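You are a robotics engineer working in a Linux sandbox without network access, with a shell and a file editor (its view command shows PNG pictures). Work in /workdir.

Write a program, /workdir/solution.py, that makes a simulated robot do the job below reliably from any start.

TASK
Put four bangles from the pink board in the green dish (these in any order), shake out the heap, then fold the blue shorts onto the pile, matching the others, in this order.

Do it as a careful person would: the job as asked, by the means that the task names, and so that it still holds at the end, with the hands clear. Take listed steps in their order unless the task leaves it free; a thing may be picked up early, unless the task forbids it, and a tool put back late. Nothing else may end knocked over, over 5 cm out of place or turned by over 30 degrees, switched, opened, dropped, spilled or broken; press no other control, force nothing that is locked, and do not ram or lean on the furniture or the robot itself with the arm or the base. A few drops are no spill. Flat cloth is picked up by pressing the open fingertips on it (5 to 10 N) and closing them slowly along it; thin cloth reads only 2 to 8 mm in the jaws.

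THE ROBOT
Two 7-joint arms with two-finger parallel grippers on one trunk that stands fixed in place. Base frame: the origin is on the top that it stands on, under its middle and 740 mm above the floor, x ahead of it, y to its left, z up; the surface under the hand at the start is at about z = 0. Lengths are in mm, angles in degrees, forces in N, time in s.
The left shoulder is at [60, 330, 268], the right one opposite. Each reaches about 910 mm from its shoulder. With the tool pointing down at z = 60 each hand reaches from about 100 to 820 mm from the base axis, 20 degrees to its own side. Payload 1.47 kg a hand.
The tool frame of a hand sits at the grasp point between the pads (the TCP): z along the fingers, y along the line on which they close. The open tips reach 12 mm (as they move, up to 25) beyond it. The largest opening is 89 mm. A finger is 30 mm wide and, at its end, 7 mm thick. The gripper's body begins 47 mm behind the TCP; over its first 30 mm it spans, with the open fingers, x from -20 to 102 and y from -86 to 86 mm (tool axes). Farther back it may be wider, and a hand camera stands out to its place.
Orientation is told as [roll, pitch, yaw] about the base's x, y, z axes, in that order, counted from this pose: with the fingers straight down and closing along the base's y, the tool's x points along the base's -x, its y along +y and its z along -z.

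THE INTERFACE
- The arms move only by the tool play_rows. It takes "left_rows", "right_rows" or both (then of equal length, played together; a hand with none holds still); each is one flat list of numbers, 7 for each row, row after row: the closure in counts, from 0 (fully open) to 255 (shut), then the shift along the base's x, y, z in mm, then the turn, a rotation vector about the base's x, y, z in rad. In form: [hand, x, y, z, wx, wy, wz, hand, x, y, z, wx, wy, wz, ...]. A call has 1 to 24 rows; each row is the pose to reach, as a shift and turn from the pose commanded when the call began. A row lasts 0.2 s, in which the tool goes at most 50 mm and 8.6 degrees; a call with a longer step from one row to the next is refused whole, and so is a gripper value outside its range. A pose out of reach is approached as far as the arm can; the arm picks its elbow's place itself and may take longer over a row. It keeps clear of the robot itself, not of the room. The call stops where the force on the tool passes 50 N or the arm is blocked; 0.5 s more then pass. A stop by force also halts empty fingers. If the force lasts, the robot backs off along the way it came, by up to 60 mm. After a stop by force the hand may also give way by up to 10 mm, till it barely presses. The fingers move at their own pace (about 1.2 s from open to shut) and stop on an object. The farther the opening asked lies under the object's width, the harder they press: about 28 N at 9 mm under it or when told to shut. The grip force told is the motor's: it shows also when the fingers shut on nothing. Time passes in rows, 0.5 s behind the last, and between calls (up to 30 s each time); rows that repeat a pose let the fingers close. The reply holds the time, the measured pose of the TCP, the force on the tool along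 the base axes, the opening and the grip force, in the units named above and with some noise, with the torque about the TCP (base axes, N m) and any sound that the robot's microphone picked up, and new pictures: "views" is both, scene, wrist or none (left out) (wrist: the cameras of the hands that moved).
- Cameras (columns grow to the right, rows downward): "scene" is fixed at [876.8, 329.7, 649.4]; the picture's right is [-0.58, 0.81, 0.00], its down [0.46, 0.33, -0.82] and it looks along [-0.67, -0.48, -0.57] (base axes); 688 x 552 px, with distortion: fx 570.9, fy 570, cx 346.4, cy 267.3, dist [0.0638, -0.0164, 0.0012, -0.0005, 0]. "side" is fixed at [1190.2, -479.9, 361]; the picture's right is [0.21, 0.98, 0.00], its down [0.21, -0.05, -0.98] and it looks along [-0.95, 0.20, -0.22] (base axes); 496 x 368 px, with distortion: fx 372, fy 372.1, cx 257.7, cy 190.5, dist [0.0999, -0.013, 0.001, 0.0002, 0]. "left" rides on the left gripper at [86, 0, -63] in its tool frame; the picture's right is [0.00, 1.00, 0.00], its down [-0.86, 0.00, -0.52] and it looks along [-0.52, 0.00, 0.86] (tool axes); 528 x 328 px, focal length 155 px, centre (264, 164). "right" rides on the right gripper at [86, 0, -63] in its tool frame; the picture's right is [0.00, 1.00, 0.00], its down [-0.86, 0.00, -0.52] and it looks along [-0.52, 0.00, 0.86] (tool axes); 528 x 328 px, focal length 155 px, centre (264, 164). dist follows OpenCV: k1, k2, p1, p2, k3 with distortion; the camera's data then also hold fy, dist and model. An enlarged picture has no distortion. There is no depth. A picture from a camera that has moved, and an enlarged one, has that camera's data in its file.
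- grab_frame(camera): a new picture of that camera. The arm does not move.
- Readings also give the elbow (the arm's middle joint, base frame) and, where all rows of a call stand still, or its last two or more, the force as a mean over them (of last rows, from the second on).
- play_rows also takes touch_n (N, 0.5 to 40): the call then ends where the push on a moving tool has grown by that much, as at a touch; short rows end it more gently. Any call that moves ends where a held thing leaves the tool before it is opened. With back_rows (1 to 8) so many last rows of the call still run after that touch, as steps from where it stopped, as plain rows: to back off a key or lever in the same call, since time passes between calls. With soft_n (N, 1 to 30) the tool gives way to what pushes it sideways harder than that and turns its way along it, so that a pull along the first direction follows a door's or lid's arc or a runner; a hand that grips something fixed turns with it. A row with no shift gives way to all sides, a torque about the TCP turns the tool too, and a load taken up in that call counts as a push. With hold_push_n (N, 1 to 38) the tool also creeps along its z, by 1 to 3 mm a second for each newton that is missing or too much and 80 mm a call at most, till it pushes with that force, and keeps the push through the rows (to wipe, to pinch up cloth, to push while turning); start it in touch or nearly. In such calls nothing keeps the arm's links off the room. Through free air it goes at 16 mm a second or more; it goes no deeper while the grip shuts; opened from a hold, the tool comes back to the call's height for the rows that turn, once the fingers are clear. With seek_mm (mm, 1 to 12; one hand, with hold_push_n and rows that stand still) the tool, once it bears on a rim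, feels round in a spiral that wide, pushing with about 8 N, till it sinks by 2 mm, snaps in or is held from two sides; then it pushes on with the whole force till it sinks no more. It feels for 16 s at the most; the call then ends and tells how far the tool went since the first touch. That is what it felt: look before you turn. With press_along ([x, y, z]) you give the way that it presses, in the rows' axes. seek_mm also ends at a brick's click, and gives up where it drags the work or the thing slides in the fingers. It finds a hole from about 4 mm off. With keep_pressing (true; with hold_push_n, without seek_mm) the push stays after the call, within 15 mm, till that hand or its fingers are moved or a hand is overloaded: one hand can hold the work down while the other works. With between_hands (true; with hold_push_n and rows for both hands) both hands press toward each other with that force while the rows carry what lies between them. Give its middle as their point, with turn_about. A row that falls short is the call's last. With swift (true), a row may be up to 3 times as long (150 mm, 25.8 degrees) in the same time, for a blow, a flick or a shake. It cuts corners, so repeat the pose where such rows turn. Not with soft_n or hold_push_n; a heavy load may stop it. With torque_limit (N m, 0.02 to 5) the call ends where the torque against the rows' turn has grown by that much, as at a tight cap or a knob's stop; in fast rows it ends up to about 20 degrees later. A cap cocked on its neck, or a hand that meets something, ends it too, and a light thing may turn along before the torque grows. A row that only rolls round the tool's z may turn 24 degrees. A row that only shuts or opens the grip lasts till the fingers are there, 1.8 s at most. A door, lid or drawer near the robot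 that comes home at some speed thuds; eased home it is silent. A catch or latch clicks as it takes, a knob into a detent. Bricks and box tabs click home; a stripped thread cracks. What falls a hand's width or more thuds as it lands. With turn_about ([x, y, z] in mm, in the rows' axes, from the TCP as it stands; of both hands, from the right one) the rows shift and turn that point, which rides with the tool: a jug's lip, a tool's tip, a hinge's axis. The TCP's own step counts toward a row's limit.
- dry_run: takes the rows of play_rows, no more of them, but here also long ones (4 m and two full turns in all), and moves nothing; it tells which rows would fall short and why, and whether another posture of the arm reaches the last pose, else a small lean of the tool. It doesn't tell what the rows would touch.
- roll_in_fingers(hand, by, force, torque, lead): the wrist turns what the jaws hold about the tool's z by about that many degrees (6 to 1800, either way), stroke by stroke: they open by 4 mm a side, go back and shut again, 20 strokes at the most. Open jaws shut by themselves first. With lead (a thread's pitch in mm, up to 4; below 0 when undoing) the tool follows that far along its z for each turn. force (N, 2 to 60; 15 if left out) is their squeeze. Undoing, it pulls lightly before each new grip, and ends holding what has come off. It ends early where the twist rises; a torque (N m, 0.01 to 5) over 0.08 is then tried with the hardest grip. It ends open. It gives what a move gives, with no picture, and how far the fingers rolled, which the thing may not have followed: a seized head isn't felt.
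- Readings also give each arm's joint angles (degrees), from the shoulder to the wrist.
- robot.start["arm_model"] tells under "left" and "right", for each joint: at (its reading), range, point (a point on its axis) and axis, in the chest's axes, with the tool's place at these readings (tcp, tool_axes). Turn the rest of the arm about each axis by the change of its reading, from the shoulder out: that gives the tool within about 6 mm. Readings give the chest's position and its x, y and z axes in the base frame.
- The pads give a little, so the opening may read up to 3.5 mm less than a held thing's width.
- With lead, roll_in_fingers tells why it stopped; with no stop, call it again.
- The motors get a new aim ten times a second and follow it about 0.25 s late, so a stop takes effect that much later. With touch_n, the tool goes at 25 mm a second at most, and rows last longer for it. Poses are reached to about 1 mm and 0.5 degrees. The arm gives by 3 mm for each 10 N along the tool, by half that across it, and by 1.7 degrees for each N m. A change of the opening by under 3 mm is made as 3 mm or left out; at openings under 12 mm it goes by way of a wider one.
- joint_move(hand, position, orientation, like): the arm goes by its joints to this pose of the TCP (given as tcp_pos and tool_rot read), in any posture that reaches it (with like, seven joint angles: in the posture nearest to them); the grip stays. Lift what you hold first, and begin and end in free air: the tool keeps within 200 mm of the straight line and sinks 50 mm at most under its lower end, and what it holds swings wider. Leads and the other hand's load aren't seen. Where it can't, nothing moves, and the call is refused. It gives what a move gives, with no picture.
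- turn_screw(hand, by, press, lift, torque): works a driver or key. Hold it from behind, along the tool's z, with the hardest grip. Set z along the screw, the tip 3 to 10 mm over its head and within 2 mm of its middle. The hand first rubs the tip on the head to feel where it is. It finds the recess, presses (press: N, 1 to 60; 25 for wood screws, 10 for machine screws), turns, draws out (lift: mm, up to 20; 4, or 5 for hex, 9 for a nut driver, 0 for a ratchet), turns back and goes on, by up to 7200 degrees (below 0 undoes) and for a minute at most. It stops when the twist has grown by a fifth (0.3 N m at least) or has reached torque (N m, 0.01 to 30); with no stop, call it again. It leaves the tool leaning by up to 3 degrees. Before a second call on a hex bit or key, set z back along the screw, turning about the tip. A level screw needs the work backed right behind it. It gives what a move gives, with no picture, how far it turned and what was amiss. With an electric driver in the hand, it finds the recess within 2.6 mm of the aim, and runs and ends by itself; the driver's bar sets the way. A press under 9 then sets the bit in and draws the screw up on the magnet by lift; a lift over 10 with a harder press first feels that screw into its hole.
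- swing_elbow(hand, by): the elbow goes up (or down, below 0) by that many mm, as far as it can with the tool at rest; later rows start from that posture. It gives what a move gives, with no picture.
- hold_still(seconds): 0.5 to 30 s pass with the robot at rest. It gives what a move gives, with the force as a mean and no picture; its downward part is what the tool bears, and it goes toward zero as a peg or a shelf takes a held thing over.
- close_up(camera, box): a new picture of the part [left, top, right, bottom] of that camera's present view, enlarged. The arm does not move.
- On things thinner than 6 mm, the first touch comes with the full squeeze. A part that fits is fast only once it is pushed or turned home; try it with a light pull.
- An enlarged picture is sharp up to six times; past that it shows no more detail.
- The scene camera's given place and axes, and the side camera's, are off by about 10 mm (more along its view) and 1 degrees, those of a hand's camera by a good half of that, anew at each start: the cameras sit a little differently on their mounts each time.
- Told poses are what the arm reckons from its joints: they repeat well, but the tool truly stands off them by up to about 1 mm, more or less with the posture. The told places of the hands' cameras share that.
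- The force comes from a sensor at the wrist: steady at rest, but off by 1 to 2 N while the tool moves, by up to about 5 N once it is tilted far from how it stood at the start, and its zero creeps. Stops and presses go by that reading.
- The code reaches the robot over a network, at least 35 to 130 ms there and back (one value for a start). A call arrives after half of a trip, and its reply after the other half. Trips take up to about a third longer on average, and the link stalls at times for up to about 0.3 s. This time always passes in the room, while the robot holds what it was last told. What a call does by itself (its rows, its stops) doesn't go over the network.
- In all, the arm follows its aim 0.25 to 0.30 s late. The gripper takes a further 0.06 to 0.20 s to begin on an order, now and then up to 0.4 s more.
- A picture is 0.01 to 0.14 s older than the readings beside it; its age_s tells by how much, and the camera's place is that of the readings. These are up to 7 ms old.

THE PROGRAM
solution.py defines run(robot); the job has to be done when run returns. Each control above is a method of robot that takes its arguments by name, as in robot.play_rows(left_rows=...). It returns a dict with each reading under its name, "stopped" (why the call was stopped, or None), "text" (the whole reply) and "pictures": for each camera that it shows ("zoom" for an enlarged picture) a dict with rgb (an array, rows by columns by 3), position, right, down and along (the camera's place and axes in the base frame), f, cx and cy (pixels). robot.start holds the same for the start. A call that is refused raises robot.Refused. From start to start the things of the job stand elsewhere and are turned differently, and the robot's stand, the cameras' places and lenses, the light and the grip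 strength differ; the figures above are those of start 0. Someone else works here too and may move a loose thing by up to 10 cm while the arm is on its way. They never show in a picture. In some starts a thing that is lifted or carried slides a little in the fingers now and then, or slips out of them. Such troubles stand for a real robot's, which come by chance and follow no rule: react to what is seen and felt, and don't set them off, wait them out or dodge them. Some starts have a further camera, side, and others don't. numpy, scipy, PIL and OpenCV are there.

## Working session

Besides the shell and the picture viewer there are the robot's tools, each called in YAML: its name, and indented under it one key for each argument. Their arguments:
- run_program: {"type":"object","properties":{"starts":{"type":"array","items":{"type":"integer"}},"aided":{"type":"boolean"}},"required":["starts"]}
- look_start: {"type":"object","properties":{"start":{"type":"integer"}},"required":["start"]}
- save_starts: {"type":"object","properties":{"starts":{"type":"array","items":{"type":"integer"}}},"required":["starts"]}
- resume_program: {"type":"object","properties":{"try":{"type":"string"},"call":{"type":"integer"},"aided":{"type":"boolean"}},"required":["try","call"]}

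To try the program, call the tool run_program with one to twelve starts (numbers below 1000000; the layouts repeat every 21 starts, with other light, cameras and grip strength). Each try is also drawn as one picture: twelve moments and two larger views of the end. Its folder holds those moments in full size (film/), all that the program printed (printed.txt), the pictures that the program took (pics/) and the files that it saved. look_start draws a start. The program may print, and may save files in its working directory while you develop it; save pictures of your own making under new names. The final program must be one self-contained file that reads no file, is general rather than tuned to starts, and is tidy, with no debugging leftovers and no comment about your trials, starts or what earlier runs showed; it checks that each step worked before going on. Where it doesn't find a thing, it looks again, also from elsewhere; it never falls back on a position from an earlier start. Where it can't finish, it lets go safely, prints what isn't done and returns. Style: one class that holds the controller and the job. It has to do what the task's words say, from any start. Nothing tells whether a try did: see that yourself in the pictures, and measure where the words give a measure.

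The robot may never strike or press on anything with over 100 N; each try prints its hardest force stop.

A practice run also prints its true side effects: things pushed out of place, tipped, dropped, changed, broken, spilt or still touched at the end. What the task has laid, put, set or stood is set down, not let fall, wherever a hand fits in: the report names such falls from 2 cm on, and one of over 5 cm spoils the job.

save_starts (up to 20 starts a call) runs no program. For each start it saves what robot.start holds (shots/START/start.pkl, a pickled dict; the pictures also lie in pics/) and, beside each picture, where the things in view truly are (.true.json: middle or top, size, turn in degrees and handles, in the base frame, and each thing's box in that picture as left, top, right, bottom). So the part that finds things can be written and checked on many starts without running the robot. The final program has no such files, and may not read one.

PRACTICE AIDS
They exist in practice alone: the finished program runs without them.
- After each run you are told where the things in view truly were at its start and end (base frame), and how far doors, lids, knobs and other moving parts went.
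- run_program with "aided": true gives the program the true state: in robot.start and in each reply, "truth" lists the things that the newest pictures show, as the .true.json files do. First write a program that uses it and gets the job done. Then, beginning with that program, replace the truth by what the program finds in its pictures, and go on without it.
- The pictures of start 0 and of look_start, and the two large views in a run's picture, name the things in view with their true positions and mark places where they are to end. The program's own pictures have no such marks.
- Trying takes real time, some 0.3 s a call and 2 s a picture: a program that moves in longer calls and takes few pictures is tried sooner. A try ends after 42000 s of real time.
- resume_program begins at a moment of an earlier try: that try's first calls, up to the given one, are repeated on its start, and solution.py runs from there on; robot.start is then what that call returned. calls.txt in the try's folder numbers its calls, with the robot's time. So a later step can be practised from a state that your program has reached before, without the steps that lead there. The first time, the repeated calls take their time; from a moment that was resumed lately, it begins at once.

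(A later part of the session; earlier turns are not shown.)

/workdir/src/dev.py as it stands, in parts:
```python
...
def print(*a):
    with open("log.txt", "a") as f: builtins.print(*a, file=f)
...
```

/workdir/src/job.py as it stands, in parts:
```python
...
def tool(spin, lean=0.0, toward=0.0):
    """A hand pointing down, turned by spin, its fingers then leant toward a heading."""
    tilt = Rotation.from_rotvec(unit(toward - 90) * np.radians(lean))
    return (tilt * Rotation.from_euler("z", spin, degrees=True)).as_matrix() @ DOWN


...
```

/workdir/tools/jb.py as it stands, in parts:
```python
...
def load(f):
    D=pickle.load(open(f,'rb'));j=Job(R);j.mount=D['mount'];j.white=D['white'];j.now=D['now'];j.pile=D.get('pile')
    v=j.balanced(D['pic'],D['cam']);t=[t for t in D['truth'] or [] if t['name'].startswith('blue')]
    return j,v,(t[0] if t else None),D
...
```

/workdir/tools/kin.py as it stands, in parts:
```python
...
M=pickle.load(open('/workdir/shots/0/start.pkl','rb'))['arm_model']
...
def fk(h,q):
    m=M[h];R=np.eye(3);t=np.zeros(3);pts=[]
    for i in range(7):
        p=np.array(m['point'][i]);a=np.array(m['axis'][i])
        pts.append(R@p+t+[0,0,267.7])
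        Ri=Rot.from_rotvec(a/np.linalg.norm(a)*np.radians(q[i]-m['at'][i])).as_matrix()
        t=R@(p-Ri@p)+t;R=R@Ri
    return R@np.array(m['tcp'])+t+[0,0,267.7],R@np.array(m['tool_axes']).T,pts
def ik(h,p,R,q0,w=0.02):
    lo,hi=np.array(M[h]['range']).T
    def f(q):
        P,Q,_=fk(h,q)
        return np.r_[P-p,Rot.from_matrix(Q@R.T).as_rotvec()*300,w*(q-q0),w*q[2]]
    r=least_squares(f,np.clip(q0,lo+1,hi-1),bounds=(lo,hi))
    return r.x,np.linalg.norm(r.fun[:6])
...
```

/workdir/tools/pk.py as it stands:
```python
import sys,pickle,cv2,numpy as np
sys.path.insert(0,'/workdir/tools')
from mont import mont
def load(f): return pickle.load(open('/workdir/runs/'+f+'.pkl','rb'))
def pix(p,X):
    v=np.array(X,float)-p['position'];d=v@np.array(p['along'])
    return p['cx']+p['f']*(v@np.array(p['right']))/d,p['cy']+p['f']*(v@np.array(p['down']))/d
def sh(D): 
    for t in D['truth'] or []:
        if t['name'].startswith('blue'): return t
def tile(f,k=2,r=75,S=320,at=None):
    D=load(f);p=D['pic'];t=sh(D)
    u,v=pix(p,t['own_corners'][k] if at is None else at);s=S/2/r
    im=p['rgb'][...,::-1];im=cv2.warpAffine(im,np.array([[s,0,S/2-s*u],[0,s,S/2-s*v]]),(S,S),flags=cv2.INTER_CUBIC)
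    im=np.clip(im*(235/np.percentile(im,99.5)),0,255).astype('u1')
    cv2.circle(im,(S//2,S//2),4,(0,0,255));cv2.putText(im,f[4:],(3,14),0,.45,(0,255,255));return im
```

```bash
cd /workdir && cat src/dev.py src/x.py tools/mk.sh tools/jb.py tools/lg.py tools/top.py tools/last.py tools/state.py; nproc
```

```text
# ---- development shim ----
import builtins, pickle, time, traceback
def I(a): return np.round(np.array(a, float)).astype(int).tolist()
def print(*a):
    with open("log.txt", "a") as f: builtins.print(*a, file=f)
def which(robot):
    if "scene" not in (robot.start.get("pictures") or {}): return -1
    key = robot.start["pictures"]["scene"]["position"]
    T = {0:(876,329),1:(1043,-297),2:(858,-542),3:(752,-605),4:(780,-446),5:(755,334),6:(687,-925),7:(804,-461),8:(1015,-163),9:(879,-343),10:(1001,-700),11:(1215,164),12:(847,240),13:(881,134),14:(1028,-487),15:(1040,-2),16:(857,87),17:(858,238),18:(1154,-987),19:(846,264)}
    return min(T, key=lambda k: abs(T[k][0] - key[0]) + abs(T[k][1] - key[1]))

class Spy:
    def __init__(s, robot): s.r = robot; s.start = robot.start; s.Refused = robot.Refused; s.truth = {}; s.n = 0; s.tag = ""; s.calls = 0; s.job = None; s.learn(robot.start)
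    def learn(s, r):
        T = r.get("truth") or []
        for name in {t["name"] for t in T}: s.truth[name] = [t for t in T if t["name"] == name]
    def __getattr__(s, name):
        def call(**kw):
            r = getattr(s.r, name)(**kw); s.calls += 1
            if name in ("grab_frame", "close_up"):
                s.learn(r); s.n += 1
                pic = next(iter(r["pictures"].values()))
                pickle.dump({"pic": pic, "truth": r.get("truth"), "cam": kw["camera"], "mount": s.job.mount, "white": s.job.white, "now": {k: v for k, v in s.job.now.items() if k not in ("pictures", "truth")}, "pile": s.job.pile}, open("%02d_%s.pkl" % (s.n, s.tag), "wb"))
            elif name == "joint_move": print("  joint_move", kw["hand"], I(s.job.now[kw["hand"] + "_joint angles"]), "->", I(r[kw["hand"] + "_joint angles"]), r["stopped"])
            elif r.get("stopped") and "changed by" not in r["stopped"]: print("  STOP", r["stopped"][:120])
            return r
        return call

class Dev(Job):
    def __init__(s, robot):
        super().__init__(Spy(robot)); s.robot.job = s; s.v = which(robot)
    def T(s, name):
        for k, v in s.robot.truth.items():
            if k.startswith(name): return v
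    def say(s, tag, hands=HANDS):
        L = s.now
        print(tag, "#%d t=%.0f" % (s.robot.calls, L["time"]), *["| %s p%s f%s g%.1f/%.0f q%s" % (h[0], I(L[h + "_tcp_pos"]), I(L[h + "_force"]), L[h + "_finger_gap"], L[h + "_grasp_force"], I(L[h + "_joint angles"])) for h in hands])
    def show(s, tag, snap=None):
        if snap: s.robot.grab_frame(camera=snap)
        t = s.T("blue")
        if t: t = t[0]; print("  ", tag, "own", I(t["own_corners"]), "neck", I(t["neck"]), "open", t["lies_open"], "top", t["top_z"], "box", I(t["corners"]))
    def jaws(s, hands, *o, **k):
        if s.robot.tag in ("take_bangle", "set_bangle"): print("   jaws", o, "at", I(s.position("right")), s.gap("right"))
        elif o[-1] > 0: s.say("  opening", hands)
        super().jaws(hands, *o, **k)
        if o[-1] == 0 and s.robot.tag != "take_bangle": s.say("  shut", hands)
    def calibrate(s, views):
        t = time.process_time(); super().calibrate(views); print("  mount", s.mount["right"].round(1), "cpu %.1f" % (time.process_time() - t))
    def survey(s, first):
        r = super().survey(first)
        if s.T("bangle"):
            B = [np.array(t["centre"]) for t in s.robot.start["truth"] if t["name"] == "bangle"]
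            P = s.T("folded cream")[0]; pc = np.array(P["centre"]) + 140 * unit(P["yaw"] - 90) - 159.5 * unit(P["yaw"])
            print("  rings err", [I(min((x - b for b in B), key=np.linalg.norm)[:2]) for x in r], "pile err", s.pile and (I((s.pile[0] - pc)[:2]), round(s.pile[1] - P["yaw"] + 90, 1)))
        else: print("  rings", I(r), "pile", s.pile)
        return r
    def inspect_dish(s):
        super().inspect_dish()
        print("  dish", I(s.dish[0][:2] - (s.T("green")[0]["centre"][:2] if s.T("green") else 0)), "stored", [I(r[:2]) for r in s.stored])
    def waist_corners(s, view, outline):
        r = super().waist_corners(view, outline); W = np.array(s.T("blue")[0]["own_corners"][3]) if s.T("blue") else 0
        print("  corners", [(round(float(c[0]), 2), I((c[1] - W)[:2]), round(heading(c[3]))) for c in r[:2]]); return r
    def find_free_corner(s, views):
        r = super().find_free_corner(views)
        print("  W2", r is not None and I(r), "true", s.T("blue") and s.T("blue")[0]["own_corners"][2]); return r
    def measure_open(s, view):
        r = super().measure_open(view); print("  open", r and (I(r[0]), round(r[1], 1), [I(s.sides(r[2], l)) for l in (30, 150, 250, 330)])); s.show("flat"); return r
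    def measure_halved(s, view):
        r = super().measure_halved(view); print("  halved", r and (I(r[0]), I(r[1:]))); s.show("halved"); return r
    def measure_folded(s, view):
        r = super().measure_folded(view); print("  folded", r is not None and I(r), "pile", I(s.pile[0]), round(s.pile[1], 1)); s.show("end", "scene"); return r

def traced(name):
    inner = getattr(Dev, name)
    def f(s, *a, **k):
        old, s.robot.tag = s.robot.tag, name
        try: return inner(s, *a, **k)
        finally:
            if name not in ("take_bangle", "set_bangle", "survey"): s.say(name)
            s.robot.tag = old
    setattr(Dev, name, f)
for name in "survey take_bangle set_bangle store_bangles pick_corner hang take_free_corner stretch_and_shake lay_open spread_left_side halve fold_onto_pile fold_shorts".split(): traced(name)

def run(robot):
    job = Exp(robot)
    try: job.run()
    except Exception: print(traceback.format_exc()[-600:])

class Exp(Dev):
    def restore(s, mount, white, pile, dish):
        s.mount["right"] = np.array(mount); s.white = {k: np.array(v) for k, v in white.items()}
        s.pile = (np.array(pile[0]), pile[1]); s.dish = (np.array(dish[0]), dish[1])
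    def snap(s, *cams):
        for c in cams: s.robot.grab_frame(camera=c)
    def take_free_corner(s):
        s.robot.tag = "hang"; s.opening["left"] = OPEN
        s.move("right", (350, -420, 625), tool(95, 22, 0), step=40); s.require_hold("right"); s.say("hung")
        for place, lean, toward in (((370, -200, 270), 80, -90), ((450, -220, 290), 75, -110), ((530, -280, 290), 80, -120), ((540, -300, 220), 95, -125)):
            s.move("left", place, tool(toward + 180, lean, toward), rest=2); s.view("left"); s.say("  view", ["left"])
        s.show("hang", "scene"); s.snap("right")
        corner = np.array(s.T("blue")[0]["own_corners"][2], float)
        s.move("left", (420, -200, 300), tool(90, 80, -90))
        outward = wrap(heading(corner - s.position("right")), 100)
        toward = (outward - 270) / 2; rotation = tool(toward + 180, 80, toward); ahead = rotation[:, 2]
        s.follow([{"left": (corner + d * ahead + z * UP, rotation)} for d, z in ((-75, -25), (15, -25), (15, 14))], step=30, rest=1)
        s.jaws(["left"], 5.0, 0.0); s.require_hold("left"); s.snap("left")
    def lay_open(s):
        k = s.k; super().lay_open(angle=(-4, -9)[k % 2], low=(130, 220)[k // 2 % 2]); s.robot.tag = "flat"
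    def run(s):
        s.k = STARTS.index(int(__import__("os").getcwd().split("start")[-1])); s.bite = (30.0, 42.0)[s.k // 4 % 2]
        print("variant", s.k, s.bite); super().run()
STARTS = [0, 1, 2, 3, 4, 6, 8, 11, 12, 13, 14, 15]
#!/bin/sh
cd /workdir; cat src/job.py src/dev.py src/x.py > solution.py; python3 -c "import solution"
import sys,glob,pickle,cv2,numpy as np
sys.path[:0]=['/workdir/tools','/workdir/src']
from mont import mont
import job as J
from job import *
class R: start={}
def files(run,tag): return sorted(glob.glob(f'/workdir/runs/{run}/*_{tag}.pkl'),key=lambda f:int(f.split('/')[-1].split('_')[0]))
def load(f):
    D=pickle.load(open(f,'rb'));j=Job(R);j.mount=D['mount'];j.white=D['white'];j.now=D['now'];j.pile=D.get('pile')
    v=j.balanced(D['pic'],D['cam']);t=[t for t in D['truth'] or [] if t['name'].startswith('blue')]
    return j,v,(t[0] if t else None),D
def show(im,txt='',gain=None):
    im=im[...,::-1];im=np.clip(im*(gain or 230/np.percentile(im,99)),0,255).astype('u1').copy();cv2.putText(im,txt,(3,12),0,.4,(0,255,255));return im
def I(a): return np.round(np.array(a,float)).astype(int).tolist()
import sys,re
# usage: lg.py run pattern start...
run,pat=sys.argv[1:3]
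import glob
starts=sys.argv[3:] or sorted((d.split('start')[1] for d in glob.glob(f'/workdir/runs/{run}_start*')),key=int)
for s in starts:
    print('==',s)
    for l in open(f'/workdir/runs/{run}_start{s}/log.txt'):
        if re.search(pat,l): print(re.sub(r'np\.float64|\.0\b','',l.rstrip()).replace(', ',',')[:200])
import sys,glob;sys.path[:0]=['/workdir/tools','/workdir/src']
from pk import *
from ortho import ortho
from scipy.spatial.transform import Rotation
def fixed(D):
    p=dict(D['pic']);m=D['mount'][D['cam']];A=np.array([p[k] for k in('right','down','along')]).T
    p['position']=np.array(p['position'])+A@m[:3];A=A@Rotation.from_rotvec(np.radians(m[3:])).as_matrix()
    p['right'],p['down'],p['along']=A.T;return p
if __name__=='__main__':
    # top.py cols half scale  run_start:tag:index:cx,cy,z ...
    cols,half,s=int(sys.argv[1]),float(sys.argv[2]),float(sys.argv[3]);out=[]
    for a in sys.argv[4:]:
        r,tag,k,c=a.split(':');run,starts=r.split('_')
        for st in starts.split(','):
            fs=[f for f in sorted(glob.glob(f'/workdir/runs/{run}_start{st}/*_{tag}.pkl'),key=lambda f:int(f.split('/')[-1].split('_')[0]))]
            Ds=[D for D in (pickle.load(open(f,'rb')) for f in fs) if D['cam']=='right']
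            try: D=Ds[int(k)]
            except IndexError: continue
            im=ortho(fixed(D),*map(float,c.split(',')),half,s);cv2.putText(im,f'{run}_{st} {tag}{k}',(40,14),0,.5,(0,255,255));out.append(im)
    mont(out,'/workdir/tmp/a.png',cols)
import sys,glob,cv2,json,numpy as np
sys.path.insert(0,'tools')
from mont import mont
# usage: last.py rundir... : log + all program pictures (after the start), cropped to the cloth
ims=[]
for d in sys.argv[2:]:
    d='runs/'+d
    try: print(d,'\n'+''.join(l[:200].rstrip()+'\n' for l in open(d+'/log.txt') if not l.startswith('STOP stopped in row') or 'changed by' not in l))
    except FileNotFoundError: pass
    fs=[f for f in sorted(glob.glob(d+'/pics/*.png')) if '/000_' not in f]
    ims+=fs[-int(sys.argv[1]):]
out=[]
for f in ims:
    im=cv2.imread(f);h,w=im.shape[:2]
    x=im.astype(int);m=((x[...,0]-x[...,2])>22)&(x[...,0]>x[...,1]+6)
    n,L,S,_=cv2.connectedComponentsWithStats(m.astype('u1'))
    if n>1:
        k=1+S[1:,4].argmax();a,b_,c,e=S[k,:4];r=int(max(c/4,e/3)*.5*1.5)+6;cx,cy=a+c/2,b_+e/2
        s=120/r/2*1.0
        im=cv2.warpAffine(im,np.array([[s,0,240-s*cx],[0,s,180-s*cy]]),(480,360),flags=cv2.INTER_CUBIC)
    else: im=cv2.resize(im,(480,360))
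    im=np.clip(im*(200/np.percentile(im,99)),0,255).astype('u1')
    cv2.putText(im,f[5:].replace('/pics','')[:-4],(3,14),0,.45,(0,255,255));out.append(im)
mont(out,'tmp/a.png',min(4,len(out)))
import sys,glob,pickle,numpy as np
D=pickle.load(open(sorted(glob.glob(f'/workdir/runs/{sys.argv[1]}/*_fold_shorts.pkl')+glob.glob(f'/workdir/runs/{sys.argv[1]}/*_x.pkl'))[0],'rb'))
import json
d=[t for f in glob.glob(f'/workdir/shots/{int(sys.argv[1].split("start")[1])%21}/pics/*.true.json') for t in json.load(open(f))['things'] if t['name']=='green dish'][0]
print('STATE =',(D['mount']['right'].round(2).tolist(),{k:v.round(3).tolist() for k,v in D['white'].items()},(D['pile'][0].round(1).tolist(),round(float(D['pile'][1]),1)),(d['centre'],d['yaw']-90)))
2
```

```bash
cd /workdir && python3 tools/lg.py 032 'variant|hang own|hung' | cut -c1-170; ls runs/032_start4 runs/032_start4/film; cat tools/mont.py tools/kin.py | head -80
```

```text
== 0
variant 0 30
hung #103 t=132 | l p[330,329,380] f[0,0,0] g88.8/0 q[22,-40,-13,125,-8,94,-109] | r p[350,-420,625] f[0,0,-3] g6.4/12 q[-82,-30,22,75,34,117,44]
   hang own [[350,-433,178],[389,-530,2],[267,-366,270],[359,-415,601]] neck [301,-417,436] open 0.14 top 614 box [[449,-500,30],[399,-356,151],[266,-366,279],[302,-564,1
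== 1
variant 1 30
hung #109 t=144 | l p[330,330,380] f[0,0,0] g88.8/0 q[25,-41,-15,125,-10,95,-107] | r p[350,-421,626] f[0,0,-3] g8.1/12 q[-75,-28,20,75,31,116,47]
   hang own [[313,-370,147],[430,-426,2],[271,-439,266],[350,-399,590]] neck [324,-433,404] open 0.14 top 611 box [[459,-418,2],[380,-296,53],[272,-323,152],[375,-582,151
== 2
variant 2 30
hung #103 t=132 | l p[330,330,380] f[0,0,0] g88.7/0 q[4,-39,-3,126,-2,93,-118] | r p[350,-420,625] f[0,0,-3] g6.5/10 q[-60,-27,15,75,24,112,53]
   hang own [[342,-432,171],[410,-521,2],[258,-379,271],[359,-417,600]] neck [299,-421,437] open 0.14 top 614 box [[435,-538,2],[411,-365,144],[258,-379,280],[301,-554,12
== 3
variant 3 30
hung #104 t=135 | l p[331,330,380] f[0,0,0] g88.9/0 q[16,-40,-10,125,-6,94,-112] | r p[350,-420,626] f[0,0,-3] g6.8/11 q[-83,-30,22,74,35,118,44]
   hang own [[343,-434,176],[402,-535,2],[257,-363,269],[358,-416,601]] neck [292,-411,438] open 0.13 top 615 box [[428,-550,2],[463,-400,77],[257,-363,269],[302,-562,123
== 4
variant 4 42
hung #130 t=164 | l p[330,329,380] f[0,0,0] g88.9/0 q[21,-40,-13,126,-8,94,-110] | r p[350,-420,625] f[0,0,-3] g5.2/20 q[-86,-31,23,74,36,118,43]
   hang own [[289,-362,191],[452,-416,2],[405,-343,264],[356,-403,601]] neck [360,-354,443] open 0.14 top 621 box [[508,-503,133],[390,-327,305],[277,-369,196],[338,-571,
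== 6
variant 5 42
hung #105 t=138 | l p[331,329,381] f[0,0,0] g88.7/0 q[10,-39,-6,125,-4,94,-115] | r p[350,-420,625] f[0,0,-3] g7.6/10 q[-88,-32,24,74,38,119,42]
   hang own [[342,-431,185],[384,-540,2],[281,-334,282],[356,-411,606]] neck [298,-391,447] open 0.13 top 621 box [[473,-430,93],[281,-334,282],[276,-548,139],[402,-562,1
== 8
variant 6 42
hung #110 t=140 | l p[330,331,380] f[0,0,0] g88.8/0 q[2,-39,-1,126,-1,94,-119] | r p[350,-420,626] f[0,0,-3] g7.6/14 q[-78,-29,21,75,33,116,46]
   hang own [[347,-420,186],[364,-540,3],[290,-339,282],[355,-407,606]] neck [302,-397,446] open 0.14 top 621 box [[422,-378,164],[290,-339,282],[260,-527,137],[405,-547,
== 11
variant 7 42
hung #108 t=142 | l p[330,330,381] f[0,0,0] g88.8/0 q[2,-39,-1,125,-1,94,-119] | r p[350,-419,624] f[0,1,-3] g7.9/10 q[-59,-27,15,76,23,112,53]
   hang own [[346,-419,186],[371,-542,3],[289,-340,282],[355,-407,605]] neck [302,-397,444] open 0.14 top 620 box [[469,-442,93],[289,-340,282],[267,-527,137],[384,-565,1
== 12
variant 8 30
hung #120 t=148 | l p[329,330,380] f[0,0,0] g88.9/0 q[2,-39,-1,126,-1,94,-119] | r p[350,-419,626] f[0,0,-3] g6.5/11 q[-61,-27,16,76,24,112,52]
   hang own [[285,-427,178],[343,-509,2],[300,-344,265],[358,-418,601]] neck [319,-396,432] open 0.13 top 614 box [[445,-544,166],[445,-332,162],[298,-345,274],[332,-554,
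== 13
variant 9 30
hung #111 t=137 | l p[331,329,380] f[0,0,0] g88.8/0 q[10,-39,-6,125,-4,94,-115] | r p[351,-419,624] f[1,0,-4] g6/4 q[-43,-25,8,76,17,110,58]
== 14
variant 10 30
hung #113 t=130 | l p[330,329,380] f[0,0,0] g88.8/0 q[2,-39,-1,126,-1,93,-119] | r p[349,-420,625] f[-1,0,-4] g7.1/24 q[-81,-30,22,75,34,117,44]
   hang own [[342,-427,172],[390,-525,2],[261,-357,270],[358,-414,599]] neck [299,-405,435] open 0.14 top 613 box [[414,-543,2],[456,-399,71],[261,-356,279],[303,-553,113
== 15
variant 11 30
hung #103 t=136 | l p[331,330,380] f[0,0,0] g88.8/0 q[13,-40,-8,126,-5,94,-113] | r p[350,-420,624] f[1,0,-4] g6.5/11 q[-54,-26,13,76,21,111,54]
   hang own [[344,-429,168],[393,-528,2],[261,-363,269],[359,-416,599]] neck [294,-416,436] open 0.13 top 615 box [[416,-547,2],[474,-413,66],[261,-362,278],[284,-535,121
runs/032_start4:
01_survey.pkl
02_survey.pkl
03_survey.pkl
04_survey.pkl
05_survey.pkl
06_take_bangle.pkl
07_take_bangle.pkl
08_take_bangle.pkl
09_take_bangle.pkl
10_set_bangle.pkl
11_set_bangle.pkl
12_store_bangles.pkl
13_store_bangles.pkl
14_take_bangle.pkl
15_set_bangle.pkl
16_set_bangle.pkl
17_store_bangles.pkl
18_store_bangles.pkl
19_take_bangle.pkl
20_set_bangle.pkl
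21_set_bangle.pkl
22_store_bangles.pkl
23_store_bangles.pkl
24_survey.pkl
25_survey.pkl
26_survey.pkl
27_survey.pkl
28_survey.pkl
29_take_bangle.pkl
30_take_bangle.pkl
31_set_bangle.pkl
32_set_bangle.pkl
33_store_bangles.pkl
34_store_bangles.pkl
35_pick_corner.pkl
36_pick_corner.pkl
37_pick_corner.pkl
38_pick_corner.pkl
39_pick_corner.pkl
40_hang.pkl
41_hang.pkl
42_hang.pkl
43_hang.pkl
44_hang.pkl
45_hang.pkl
46_hang.pkl
47_flat.pkl
48_flat.pkl
calls.txt
film
film.png
log.txt
pics
printed.txt
solution.py

runs/032_start4/film:
00_0s.png
01_17s.png
02_35s.png
03_51s.png
04_70s.png
05_88s.png
06_113s.png
07_133s.png
08_159s.png
09_185s.png
10_219s.png
11_251s.png
import sys,cv2,numpy as np
def mont(files,out,cols=3,scale=1.0,label=True):
    ims=[]
    for f in files:
        im=cv2.imread(f) if isinstance(f,str) else f
        if im is None: continue
        if scale!=1: im=cv2.resize(im,None,fx=scale,fy=scale,interpolation=cv2.INTER_AREA if scale<1 else cv2.INTER_CUBIC)
        im=im.copy()
        if label and isinstance(f,str): cv2.putText(im,'/'.join(f.split('/')[-3:]).replace('pics/','').replace('.png',''),(3,14),0,0.45,(0,255,255),1)
        ims.append(im)
    h=max(i.shape[0] for i in ims);w=max(i.shape[1] for i in ims)
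    rows=(len(ims)+cols-1)//cols
    M=np.zeros((rows*h,cols*w,3),np.uint8)
    for k,i in enumerate(ims): M[k//cols*h:k//cols*h+i.shape[0],k%cols*w:k%cols*w+i.shape[1]]=i
    cv2.imwrite(out,M)
if __name__=='__main__':
    mont(sys.argv[4:],sys.argv[1],int(sys.argv[2]),float(sys.argv[3]))
import numpy as np,pickle
from scipy.spatial.transform import Rotation as Rot
from scipy.optimize import least_squares
M=pickle.load(open('/workdir/shots/0/start.pkl','rb'))['arm_model']
DOWN=np.diag([-1.,1,-1])
def ori(r=0,p=0,y=0): return Rot.from_euler('xyz',[r,p,y],degrees=True).as_matrix()@DOWN
def fk(h,q):
    m=M[h];R=np.eye(3);t=np.zeros(3);pts=[]
    for i in range(7):
        p=np.array(m['point'][i]);a=np.array(m['axis'][i])
        pts.append(R@p+t+[0,0,267.7])
        Ri=Rot.from_rotvec(a/np.linalg.norm(a)*np.radians(q[i]-m['at'][i])).as_matrix()
        t=R@(p-Ri@p)+t;R=R@Ri
    return R@np.array(m['tcp'])+t+[0,0,267.7],R@np.array(m['tool_axes']).T,pts
def ik(h,p,R,q0,w=0.02):
    lo,hi=np.array(M[h]['range']).T
    def f(q):
        P,Q,_=fk(h,q)
        return np.r_[P-p,Rot.from_matrix(Q@R.T).as_rotvec()*300,w*(q-q0),w*q[2]]
    r=least_squares(f,np.clip(q0,lo+1,hi-1),bounds=(lo,hi))
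    return r.x,np.linalg.norm(r.fun[:6])
def aim(az,tilt,spin):
    """fingers lean by tilt toward azimuth az; spin = yaw of the upright tool"""
    ax=np.array([np.sin(np.radians(az)),-np.cos(np.radians(az)),0])
    return Rot.from_rotvec(ax*np.radians(tilt)).as_matrix()@ori(0,0,spin)
if __name__=='__main__':
    np.set_printoptions(precision=0,suppress=True)
    for h,p,R in [('left',[449,0,447],ori(-78,0,0)),('left',[450,-330,350],aim(-90,60,90)),('left',[450,-250,560],aim(-90,60,90)),('left',[580,-330,500],aim(-90,70,90)),('left',[580,-330,500],aim(-55,75,90)),('left',[400,-330,250],aim(-90,50,90)),('left',[200,-330,30],aim(-90,45,90)),('left',[200,-330,30],aim(-120,45,90)),
      ('right',[450,-400,660],aim(0,50,0)),('right',[580,-700,500],aim(0,40,90)),('right',[200,-700,30],aim(0,0,90)),('right',[200,-330,30],aim(0,0,90)),('right',[160,-300,30],aim(0,0,0)),('right',[130,-100,70],aim(0,0,0))]:
        q,e=ik(h,np.array(p),R,np.array(M[h]['at']))
        print(h,p,'err %.1f'%e,q,'elbow',fk(h,q)[2][3],'wrist',fk(h,q)[2][4])
```

View /workdir/start0/pics/000_scene.png

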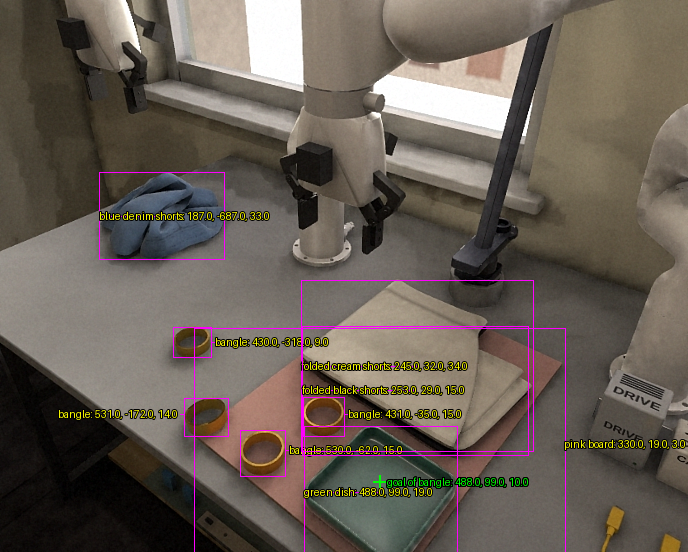

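```bash
cd /workdir && for s in 4 12; do echo == $s; sed -n '/^hung/,$p' runs/032_start$s/log.txt | grep -v view | sed 's/np.float64//g; s/, /,/g' | cut -c1-210; done; python3 tools/top.py 3 400 0.6 032_4:flat:0:380,-340,8 032_4:flat:1:380,-340,8 032_12:flat:0:380,-340,8
```

```text
== 4
hung #130 t=164 | l p[330,329,380] f[0,0,0] g88.9/0 q[21,-40,-13,126,-8,94,-110] | r p[350,-420,625] f[0,0,-3] g5.2/20 q[-86,-31,23,74,36,118,43]
   hang own [[289,-362,191],[452,-416,2],[405,-343,264],[356,-403,601]] neck [360,-354,443] open 0.14 top 621.0 box [[508,-503,133],[390,-327,305],[277,-369,196],[338,-571,182]]
  shut #143 t=182 | l p[400,-357,275] f[0,0,0] g3.5/18 q[50,40,3,81,97,54,-120]
stretch_and_shake #147 t=188 | l p[420,-281,528] f[0,-3,-2] g3.5/18 q[63,25,-19,56,43,64,-48] | r p[419,-602,531] f[0,3,-1] g4.9/19 q[-74,-24,24,99,20,75,-50]
  opening #149 t=197 | l p[221,-177,42] f[0,0,-1] g3.5/18 q[83,24,-7,123,145,8,-156] | r p[199,-493,42] f[1,0,0] g4.5/18 q[-66,-31,26,179,26,32,-61]
  joint_move left [64,-15,10,153,68,7,-80] -> [35,-24,0,132,0,73,5] None
lay_open #153 t=204 | l p[350,130,280] f[0,0,0] g88.9/0 q[35,-25,0,132,0,72,5] | r p[240,-514,192] f[0,0,0] g50.0/0 q[-70,-46,22,158,17,67,-57]
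  joint_move right [-70,-46,22,158,17,67,-57] -> [-15,-48,0,124,4,91,-14] None
  open ([184,-332,0],0.4,[[181,171],[238,213],[267,236],[289,258]])
   flat own [[639,-589,10],[619,-78,3],[194,-155,9],[181,-506,10]] neck [178,-331,2] open 0.84 top 32.0 box [[641,-593,-4],[618,-66,10],[179,-164,5],[181,-509,19]]
  joint_move right [-15,-48,0,124,4,91,-14] -> [-32,9,-5,102,1,68,-38] None
  shut #162 t=219 | l p[513,-88,30] f[-3,4,7] g10.5/28 q[40,42,4,90,-4,48,46]
  opening #163 t=221 | l p[511,-41,54] f[0,-1,-1] g10.1/27 q[36,34,4,100,-3,46,42]
spread_left_side #166 t=225 | l p[350,130,279] f[0,0,0] g88.9/0 q[31,-25,3,132,1,72,4] | r p[480,-640,250] f[0,0,0] g88.9/0 q[-32,9,-5,102,1,68,-38]
  open ([184,-323,0],0.7,[[184,174],[245,241],[277,275],[300,304]])
   flat own [[639,-589,9],[616,-36,-1],[189,-145,5],[187,-503,11]] neck [179,-329,2] open 0.89 top 30.0 box [[641,-593,-4],[616,-22,0],[189,-145,5],[187,-503,11]]
  joint_move right [-26,-49,5,124,9,92,-21] -> [-31,18,0,110,0,53,-21] None
  shut #174 t=246 | l p[216,-491,31] f[1,1,8] g7.7/10 q[68,76,20,46,-2,24,-30]
  shut #177 t=251 | r p[518,-603,28] f[-1,1,7] g0.0/23 q[-30,29,-1,114,0,37,-22]
halve #177 t=251 | l p[217,-491,32] f[1,1,2] g7.3/8 q[68,76,20,46,-2,24,-30] | r p[518,-603,28] f[-1,1,7] g0.0/23 q[-30,29,-1,114,0,37,-22]
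fold_shorts #177 t=251 | l p[217,-491,32] f[1,1,2] g7.3/8 q[68,76,20,46,-2,24,-30] | r p[518,-603,28] f[-1,1,7] g0.0/23 q[-30,29,-1,114,0,37,-22]
0,in fold_shorts
    self.halve(*lying)
    ~~~~~~~~~~^^^^^^^^
  File "solution.py",line 972,in f
    try: return inner(s,*a,**k)
                ~~~~~^^^^^^^^^^^^
  File "solution.py",line 805,in halve
    self.pinch({"right": (spots["right"],tool(170 + angle))},28.0)
    ~~~~~~~~~~^^^^^^^^^^^^^^^^^^^^^^^^^^^^^^^^^^^^^^^^^^^^^^^^^^^^^^
  File "solution.py",line 207,in pinch
    self.require_hold(*targets)
    ~~~~~~~~~~~~~~~~~^^^^^^^^^^
  File "solution.py",line 94,in require_hold
    raise RuntimeError(f"the {hand} hand holds nothing")
RuntimeError: the right hand holds nothing

== 12
hung #120 t=148 | l p[329,330,380] f[0,0,0] g88.9/0 q[2,-39,-1,126,-1,94,-119] | r p[350,-419,626] f[0,0,-3] g6.5/11 q[-61,-27,16,76,24,112,52]
   hang own [[285,-427,178],[343,-509,2],[300,-344,265],[358,-418,601]] neck [319,-396,432] open 0.13 top 614.0 box [[445,-544,166],[445,-332,162],[298,-345,274],[332,-554,77]]
  shut #133 t=170 | l p[303,-360,277] f[0,2,0] g3.4/8 q[89,26,-21,98,169,24,-161]
stretch_and_shake #141 t=179 | l p[420,-282,529] f[0,-4,-2] g3.0/8 q[62,25,-17,55,42,64,-48] | r p[421,-648,530] f[0,4,-1] g4.9/28 q[-46,-15,0,94,9,73,-46]
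  opening #143 t=187 | l p[222,-154,86] f[0,-2,-1] g3.0/7 q[70,15,5,128,144,3,-158] | r p[196,-517,43] f[1,2,0] g4.9/29 q[-65,-25,16,177,14,28,-59]
lay_open #146 t=194 | l p[350,129,281] f[0,0,0] g88.9/0 q[5,-28,25,132,12,74,-6] | r p[237,-537,192] f[0,0,0] g49.8/0 q[-65,-40,14,156,10,63,-55]
  joint_move right [-65,-40,14,156,10,63,-55] -> [-15,-49,0,124,4,91,-14] None
  open ([206,-342,0],-5.3,[[193,177],[238,230],[259,267],[277,289]])
   flat own [[640,-607,7],[631,-117,-77],[220,-165,63],[194,-522,7]] neck [203,-338,2] open 0.85 top 63.0 box [[653,-130,-64],[220,-165,63],[189,-526,1],[624,-631,-2]]
  joint_move right [-15,-48,0,124,4,91,-14] -> [-34,19,0,108,0,54,-19] None
halve #153 t=206 | l p[218,-501,105] f[1,1,0] g39.5/0 q[69,82,34,22,-14,46,-33] | r p[510,-632,140] f[0,0,0] g28.5/0 q[-34,19,0,108,0,53,-19]
fold_shorts #153 t=206 | l p[218,-501,105] f[1,1,0] g39.5/0 q[69,82,34,22,-14,46,-33] | r p[510,-632,140] f[0,0,0] g28.5/0 q[-34,19,0,108,0,53,-19]
tion.py",line 972,in f
    try: return inner(s,*a,**k)
                ~~~~~^^^^^^^^^^^^
  File "solution.py",line 870,in fold_shorts
    self.halve(*lying)
    ~~~~~~~~~~^^^^^^^^
  File "solution.py",line 972,in f
    try: return inner(s,*a,**k)
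                ~~~~~^^^^^^^^^^^^
  File "solution.py",line 804,in halve
    self.pinch({"left": (spots["left"],far)},40.0)
    ~~~~~~~~~~^^^^^^^^^^^^^^^^^^^^^^^^^^^^^^^^^^^^^^
  File "solution.py",line 203,in pinch
    raise RuntimeError(f"the {hand} hand does not reach the cloth")
RuntimeError: the left hand does not reach the cloth
```

View /workdir/tmp/a.png

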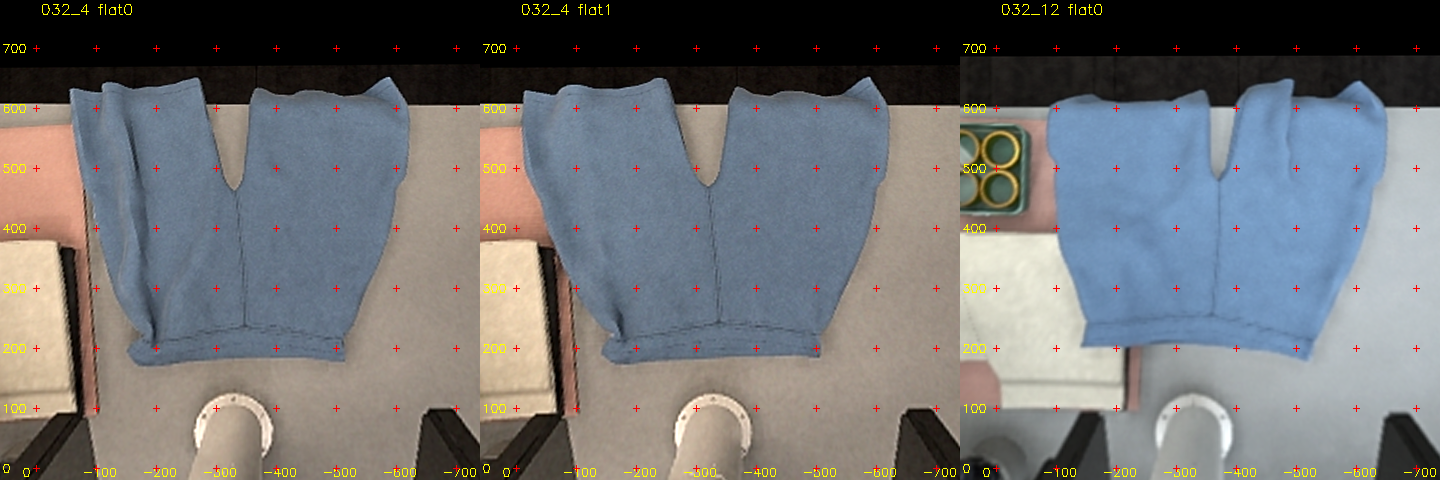

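```bash
cd /workdir && cat > tmp/r.py <<'E'
import sys;sys.path[:0]=['tools','src']
from kin import *
from job import tool
np.set_printoptions(precision=1,suppress=True)
print(M['left']['range'])
for q in ([69,82,34,22,-14,46,-33],[68,76,20,46,-2,24,-30]):
    p,R,pts=fk('left',q);print(p,R[:,2],R[:,1],'lean',np.degrees(np.arccos(-R[2,2])),'wrist dist',np.linalg.norm(pts[5]-[60,330,268]))
for y in (-490,-505,-520,-535):
  for lean in (38,45,52):
    out=[]
    for toward in (-105,-95,-85):
        q,e=ik('left',np.array([215,y,30]),tool(toward+180,lean,toward),np.array([68,76,0,46,-2,24,-30]))
        out.append('e%.0f J4 %.0f J6 %.0f'%(e,q[3],q[5]))
    print(y,lean,out)
E
python3 tmp/r.py; grep -n "" runs/032_start12/calls.txt | tail -5 | cut -c1-400
```

```text
[[-175.0, 175.0], [-116.0, 118.0], [-175.0, 175.0], [-3.0, 181.0], [-175.0, 175.0], [-95.0, 178.0], [-175.0, 175.0]]
[ 222.6 -500.7  111.7] [-0.2 -0.6 -0.8] [-1.   0.3  0. ] lean 37.99226561023071 wrist dist 648.9190994076716
[ 226.4 -490.5   35.7] [-0.1 -0.6 -0.8] [-1.   0.1 -0. ] lean 38.869431059041695 wrist dist 635.9161457938161
-490 38 ['e0 J4 40 J6 31', 'e0 J4 48 J6 23', 'e0 J4 51 J6 19']
-490 45 ['e0 J4 51 J6 19', 'e0 J4 56 J6 10', 'e0 J4 58 J6 6']
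-490 52 ['e0 J4 57 J6 10', 'e0 J4 61 J6 -0', 'e0 J4 62 J6 -6']
-505 38 ['e6 J4 23 J6 38', 'e0 J4 28 J6 32', 'e0 J4 37 J6 25']
-505 45 ['e0 J4 37 J6 25', 'e0 J4 46 J6 15', 'e0 J4 49 J6 10']
-505 52 ['e0 J4 46 J6 15', 'e0 J4 52 J6 4', 'e0 J4 54 J6 -2']
-520 38 ['e19 J4 23 J6 36', 'e13 J4 23 J6 33', 'e9 J4 23 J6 31']
-520 45 ['e9 J4 23 J6 30', 'e2 J4 23 J6 25', 'e0 J4 32 J6 18']
-520 52 ['e1 J4 23 J6 25', 'e0 J4 39 J6 10', 'e0 J4 42 J6 4']
-535 38 ['e33 J4 23 J6 35', 'e26 J4 23 J6 32', 'e23 J4 23 J6 30']
-535 45 ['e22 J4 23 J6 29', 'e15 J4 23 J6 25', 'e12 J4 23 J6 22']
-535 52 ['e14 J4 23 J6 24', 'e8 J4 23 J6 17', 'e5 J4 23 J6 13']
149:149 196.4 s grab_frame
150:150 198.8 s joint_move
151:151 199.8 s play_rows
152:152 204.4 s play_rows
153:153 205.5 s play_rows
```

```bash
cd /workdir && cat > tmp/r.py <<'E'
import json,glob,numpy as np
for s in range(20):
    T={}
    for f in glob.glob(f'shots/{s}/pics/*.true.json'):
        for t in json.load(open(f))['things']: T[t['name']]=t
    d=T['green dish'];p=T['folded cream shorts'];b=T.get('blue denim shorts')
    a=np.radians(d['yaw']);ext=72.5*(abs(np.cos(a))+abs(np.sin(a)))
    print(s,'dish',d['centre'][:2],'ymin %.0f'%(d['centre'][1]-ext),'pile',p['centre'][:2],'yaw %.0f'%(p['yaw']-90),'ymin %.0f'%(p['centre'][1]-160),'heap',b and b['centre'][:2])
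E
python3 tmp/r.py
```

```text
0 dish [488.0, 99.0] ymin 22 pile [245.0, 32.0] yaw -2 ymin -128 heap [187.0, -687.0]
1 dish [471.0, 159.0] ymin 85 pile [232.0, 80.0] yaw 0 ymin -80 heap [241.0, -706.0]
2 dish [486.0, -1.0] ymin -75 pile [249.0, -86.0] yaw 2 ymin -246 heap [248.0, -807.0]
3 dish [482.0, 121.0] ymin 45 pile [241.0, 52.0] yaw -2 ymin -108 heap [143.0, -727.0]
4 dish [464.0, 177.0] ymin 100 pile [232.0, 79.0] yaw 5 ymin -81 heap [115.0, -661.0]
5 dish [477.0, 178.0] ymin 104 pile [240.0, 92.0] yaw 2 ymin -68 heap [173.0, -789.0]
6 dish [479.0, 171.0] ymin 95 pile [245.0, 77.0] yaw 4 ymin -83 heap [98.0, -720.0]
7 dish [480.0, 144.0] ymin 69 pile [240.0, 70.0] yaw -1 ymin -90 heap [166.0, -776.0]
8 dish [459.0, 86.0] ymin 6 pile [232.0, -22.0] yaw 8 ymin -182 heap [107.0, -794.0]
9 dish [462.0, 159.0] ymin 82 pile [232.0, 58.0] yaw 6 ymin -102 heap [197.0, -739.0]
10 dish [497.0, 123.0] ymin 49 pile [258.0, 44.0] yaw 0 ymin -116 heap [196.0, -817.0]
11 dish [461.0, 50.0] ymin -26 pile [229.0, -47.0] yaw 5 ymin -207 heap [230.0, -821.0]
12 dish [495.0, 10.0] ymin -65 pile [254.0, -65.0] yaw 0 ymin -225 heap [220.0, -822.0]
13 dish [458.0, 147.0] ymin 66 pile [232.0, 36.0] yaw 8 ymin -124 heap [137.0, -642.0]
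14 dish [472.0, 26.0] ymin -51 pile [230.0, -41.0] yaw -3 ymin -201 heap [122.0, -752.0]
15 dish [475.0, 39.0] ymin -35 pile [239.0, -47.0] yaw 2 ymin -207 heap [214.0, -847.0]
16 dish [467.0, 179.0] ymin 102 pile [236.0, 80.0] yaw 5 ymin -80 heap [230.0, -715.0]
17 dish [479.0, 94.0] ymin 20 pile [243.0, 6.0] yaw 3 ymin -154 heap [236.0, -782.0]
18 dish [497.0, 21.0] ymin -52 pile [259.0, -59.0] yaw 1 ymin -219 heap [151.0, -845.0]
19 dish [486.0, 108.0] ymin 36 pile [248.0, 26.0] yaw 1 ymin -134 heap [224.0, -784.0]
```

```bash
cd /workdir && python3 tools/lg.py 032 'rings err|corners' | cut -c1-150 | head -70; cat src/x_fold.py | head -80
```

```text
== 0
  rings err [[0,4],[-1,4],[1,1],[3,3]] pile err ([-5,2],(-0.6))
  corners [(1.96,[-9,3],-52),(0.45,[279,-15],157)]
  corners [(1.92,[-8,7],-56),(-1.96,[15,13],-14)]
== 1
  rings err [[1,3],[-1,2],[0,2],[0,0],[137,164],[147,117]] pile err ([-2,2],(0.5))
  corners [(1.68,[-9,2],-49),(-1.53,[280,1],160)]
  corners [(1.56,[-11,6],-53),(-2.86,[2,16],6)]
== 2
  rings err [[4,3],[1,3],[0,0],[2,-2]] pile err ([-4,6],(-0.7))
  corners [(1.93,[-8,3],-44),(-0.45,[281,26],165)]
  corners [(1.98,[-9,7],-48),(-1.62,[4,17],11)]
== 3
  rings err [[1,3],[1,3],[-1,2],[0,2]] pile err ([-3,2],(-0.2))
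  corners [(2.01,[-9,-1],-31),(-0.01,[265,88],178)]
  corners [(1.89,[-10,1],-34),(-1.4,[13,14],-2)]
== 4
  rings err [[8,9],[3,8],[7,5],[4,-3]] pile err ([0,4],(-0.1))
  rings err [[60,-4]] pile err ([0,4],(-0.2))
  corners [(2.15,[-5,2],-52),(0.36,[288,-17],157)]
  corners [(2.03,[-10,0],-55),(-2.46,[1,10],11)]
== 6
  rings err [[1,2],[0,2],[-1,2],[1,-2]] pile err ([-3,0],(0.2))
  corners [(1.94,[-10,1],-31),(-0.44,[266,90],179)]
  corners [(1.88,[-9,3],-34),(-3.15,[13,16],1)]
== 8
  rings err [[-1,2],[0,2],[1,2],[1,1]] pile err ([-5,2],(-0.6))
  corners [(2.02,[-9,2],-57),(0.08,[276,-41],152)]
  corners [(1.95,[-6,6],-60),(-3.42,[20,9],-27)]
== 11
  rings err [[1,4],[1,4],[0,4],[1,3]] pile err ([-4,3],(-0.4))
  corners [(2.08,[-9,1],-34),(-0.67,[272,72],172)]
  corners [(1.95,[-8,4],-37),(-3.18,[10,18],8)]
== 12
  rings err [[1,3],[3,1],[1,0],[3,-2]] pile err ([-5,4],(-0.9))
  rings err [[16,-70]] pile err ([-6,4],(-0.9))
  corners [(1.79,[-6,5],-70),(-0.41,[263,-103],138)]
  corners [(1.93,[-6,11],-74),(-2.08,[10,15],-13)]
== 13
  rings err [[3,4],[2,4],[1,3],[2,0]] pile err ([-2,2],(-0))
  corners [(2.05,[-8,2],-40),(-1.44,[99,-182],44)]
  corners [(2.06,[-9,4],-43),(-2.26,[3,16],16)]
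== 14
  rings err [[0,2],[0,2],[0,0],[1,0]] pile err ([-2,4],(0.4))
  corners [(2.06,[-9,0],-51),(0.08,[279,-11],159)]
  corners [(1.95,[-8,5],-54),(-1.96,[14,13],-13)]
== 15
  rings err [[1,2],[0,3],[1,1],[0,-1]] pile err ([-5,1],(-0.6))
  corners [(1.97,[-10,3],-45),(-0.45,[277,21],160)]
  corners [(1.56,[-10,5],-48),(-3.07,[7,17],1)]

class Exp(Dev):
    def restore(s, mount, white, pile, dish):
        s.mount["right"] = np.array(mount); s.white = {k: np.array(v) for k, v in white.items()}
        s.pile = (np.array(pile[0]), pile[1]); s.dish = (np.array(dish[0]), dish[1])
    def squeeze(s, hands, **o):
        z = [round(s.position(h)[2]) for h in hands]
        Job.jaws(s, hands, 5.0, 0.0, **o); s.say("  squeezed from z%s" % z, hands)
    def snap(s, *cams):
        for c in cams: s.robot.grab_frame(camera=c)
    def true_fold(s, view, level=390, lean=36, gap=46.0, yaw=180, inw=38, zl=45, zr=50, over=0):
        outline = s.cloth_outline(view, (380, -380), 450)
        waist, crotch = s.measure_open(view); angle = heading(crotch - waist)
        u, n = unit(angle), unit(angle + 90)
        along, across = (outline - waist) @ u, (outline - waist) @ n
        def edges(a):
            c = across[np.abs(along - a) < 4]; return c.min(), c.max()
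        r0, l0 = edges(30); r1, l1 = edges(level)
        top = np.median(along[(along < 60) & (np.abs(across - r0 - inw) < 10)])
        print("  edges", I([r0, l0, r1, l1, top]), "angle", round(angle))
        a0 = waist + (top + 7 + gap / 2) * u + (r0 + inw) * n; b0 = waist + level * u + (r1 + 7 + gap / 2) * n
        a1 = waist + (7 + gap / 2) * u + (l0 - inw + over) * n; b1 = waist + level * u + (l1 - 7 - gap / 2 + over) * n
        s.opening.update(left=gap, right=gap)
        w = angle - 100; RL = tool(w + 180, lean, w)
        s.travel("right", at(b0, 140), 170 + angle)
        s.follow([{"left": ((330, -200, 170), tool(w + 180, 10, w))}, {"left": (at(a0 + [40, 60, 0], 110), RL)}, {"left": (at(a0, 52), RL)}], rest=1); s.say("over")
        if apart(s.position("left"), a0) > 12: raise RuntimeError("short")
        s.move("left", at(a0, 4), RL, step=10, touch_n=4)
        s.squeeze(["left"], hold_push_n=7, press_along=[0, 0, -1]); s.snap("left")
        s.pinch({"right": (b0, tool(170 + angle))}, gap); s.require_hold(*HANDS)
        way = []
        for t in np.linspace(0, 1, 9)[1:]:
            f = (1 - np.cos(np.pi * t)) / 2 * .6 + .4 * t; h = np.sin(np.pi * t)
            way.append({"left": (at(a0 + (a1 - a0) * f, 30 + (zl - 30) * t + h * .38 * apart(a0, a1)), tool(w + 180 + yaw * t, lean * (1 - t) ** 1.3, w)),
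                        "right": (at(b0 + (b1 - b0) * f, 30 + (zr - 30) * t + h * .38 * apart(b0, b1)), tool(170 + angle + 20 * t, 35 * t, angle - 90))})
        s.follow(way[:4], step=30); s.say("top"); s.show("top", "scene")
        s.follow(way[4:], step=25, rest=1); s.show("down", "scene"); s.snap("left")
        s.jaws(HANDS, 40.0)
        s.follow([{h: (s.position(h) + d, None) for h in HANDS} for d in ([0, 15, 40], [0, 50, 150])], step=30)
        s.stand_by()
    def fold_onto_pile(s, fold, angle, width):
        inset = 25.0
        rotation = tool(90 + angle)
        spots = {"left": fold + (width - inset) * unit(angle + 90), "right": fold + inset * unit(angle + 90)}
        s.opening.update(left=85.0, right=85.0)
        s.follow([{hand: (at(spot, 200), rotation) for hand, spot in spots.items()}])
        s.pinch({hand: (spot, rotation) for hand, spot in spots.items()}, 85.0)
        span = s.span()
        def line(point, z, turned, lean):
            leant = tool(90 + turned, lean, 180 + turned)
            return {"left": (at(point + span * unit(turned + 90), z), leant), "right": (at(point, z), leant)}
        s.follow([line(spots["right"] - 20 * unit(angle), 150, angle, 0), line(spots["right"] + [-90, 60, 0], 355, angle, 0)], step=35)
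        for k in range(6):
            s.say("span %d" % s.span())
            if s.force("right")[1] - s.force("left")[1] > 4: break
            s.shift("left", 6 * unit(angle + 90))
        span = s.span(); s.show("hung", "scene"); s.snap("side")
        corner, angle = s.pile
        front = corner + (inset + 8) * unit(angle + 90)
        rear = front - PILE_LENGTH * unit(angle)
        s.follow([line(rear + 140 * unit(angle), 360, angle, 25)], step=35)
        s.follow([line(rear + 27 * unit(angle), 340, angle, 50)], step=20, rest=5); s.show("rear", "scene")
        s.follow([line(rear + 27 * unit(angle), 295, angle, 50), line(front - 70 * unit(angle), 105, angle, 55), line(front - 2 * unit(angle), 70, angle, 55)], step=25, rest=1)
        s.jaws(HANDS, 36.0)
        s.follow([{hand: (s.position(hand) + d * unit(angle) + z * UP, None) for hand in HANDS} for d, z in ((55, 25), (60, 140))], step=20)
        s.travel("left", (330, 330, 380), 60, rest=0)
    def run(s):
        k = int(__import__("os").getcwd().split("/")[-1][:3]) - FIRST; print("variant", VARIANTS[k])
        s.restore(*STATE); s.robot.tag = "x"
        s.true_fold(s.overlook((380, -380), 440), **VARIANTS[k])
        halved = s.measure_halved(s.overlook((390, -230), 380, size=600)); s.snap("scene")
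FIRST = 27
VARIANTS = [dict(), dict(yaw=0, zl=70)]
STATE = ([6.79, -8.05, -2.38, -0.33, -0.29, 0.42], {'right': [1.0490000247955322, 1.0069999694824219, 0.9440000057220459], 'left': [1.0140000581741333, 1.0149999856948853, 0.972000002861023]}, ([373.8, -89.6, 38.0], -1.1), ([480.0, 144.0, 19.0], -2.0))
```

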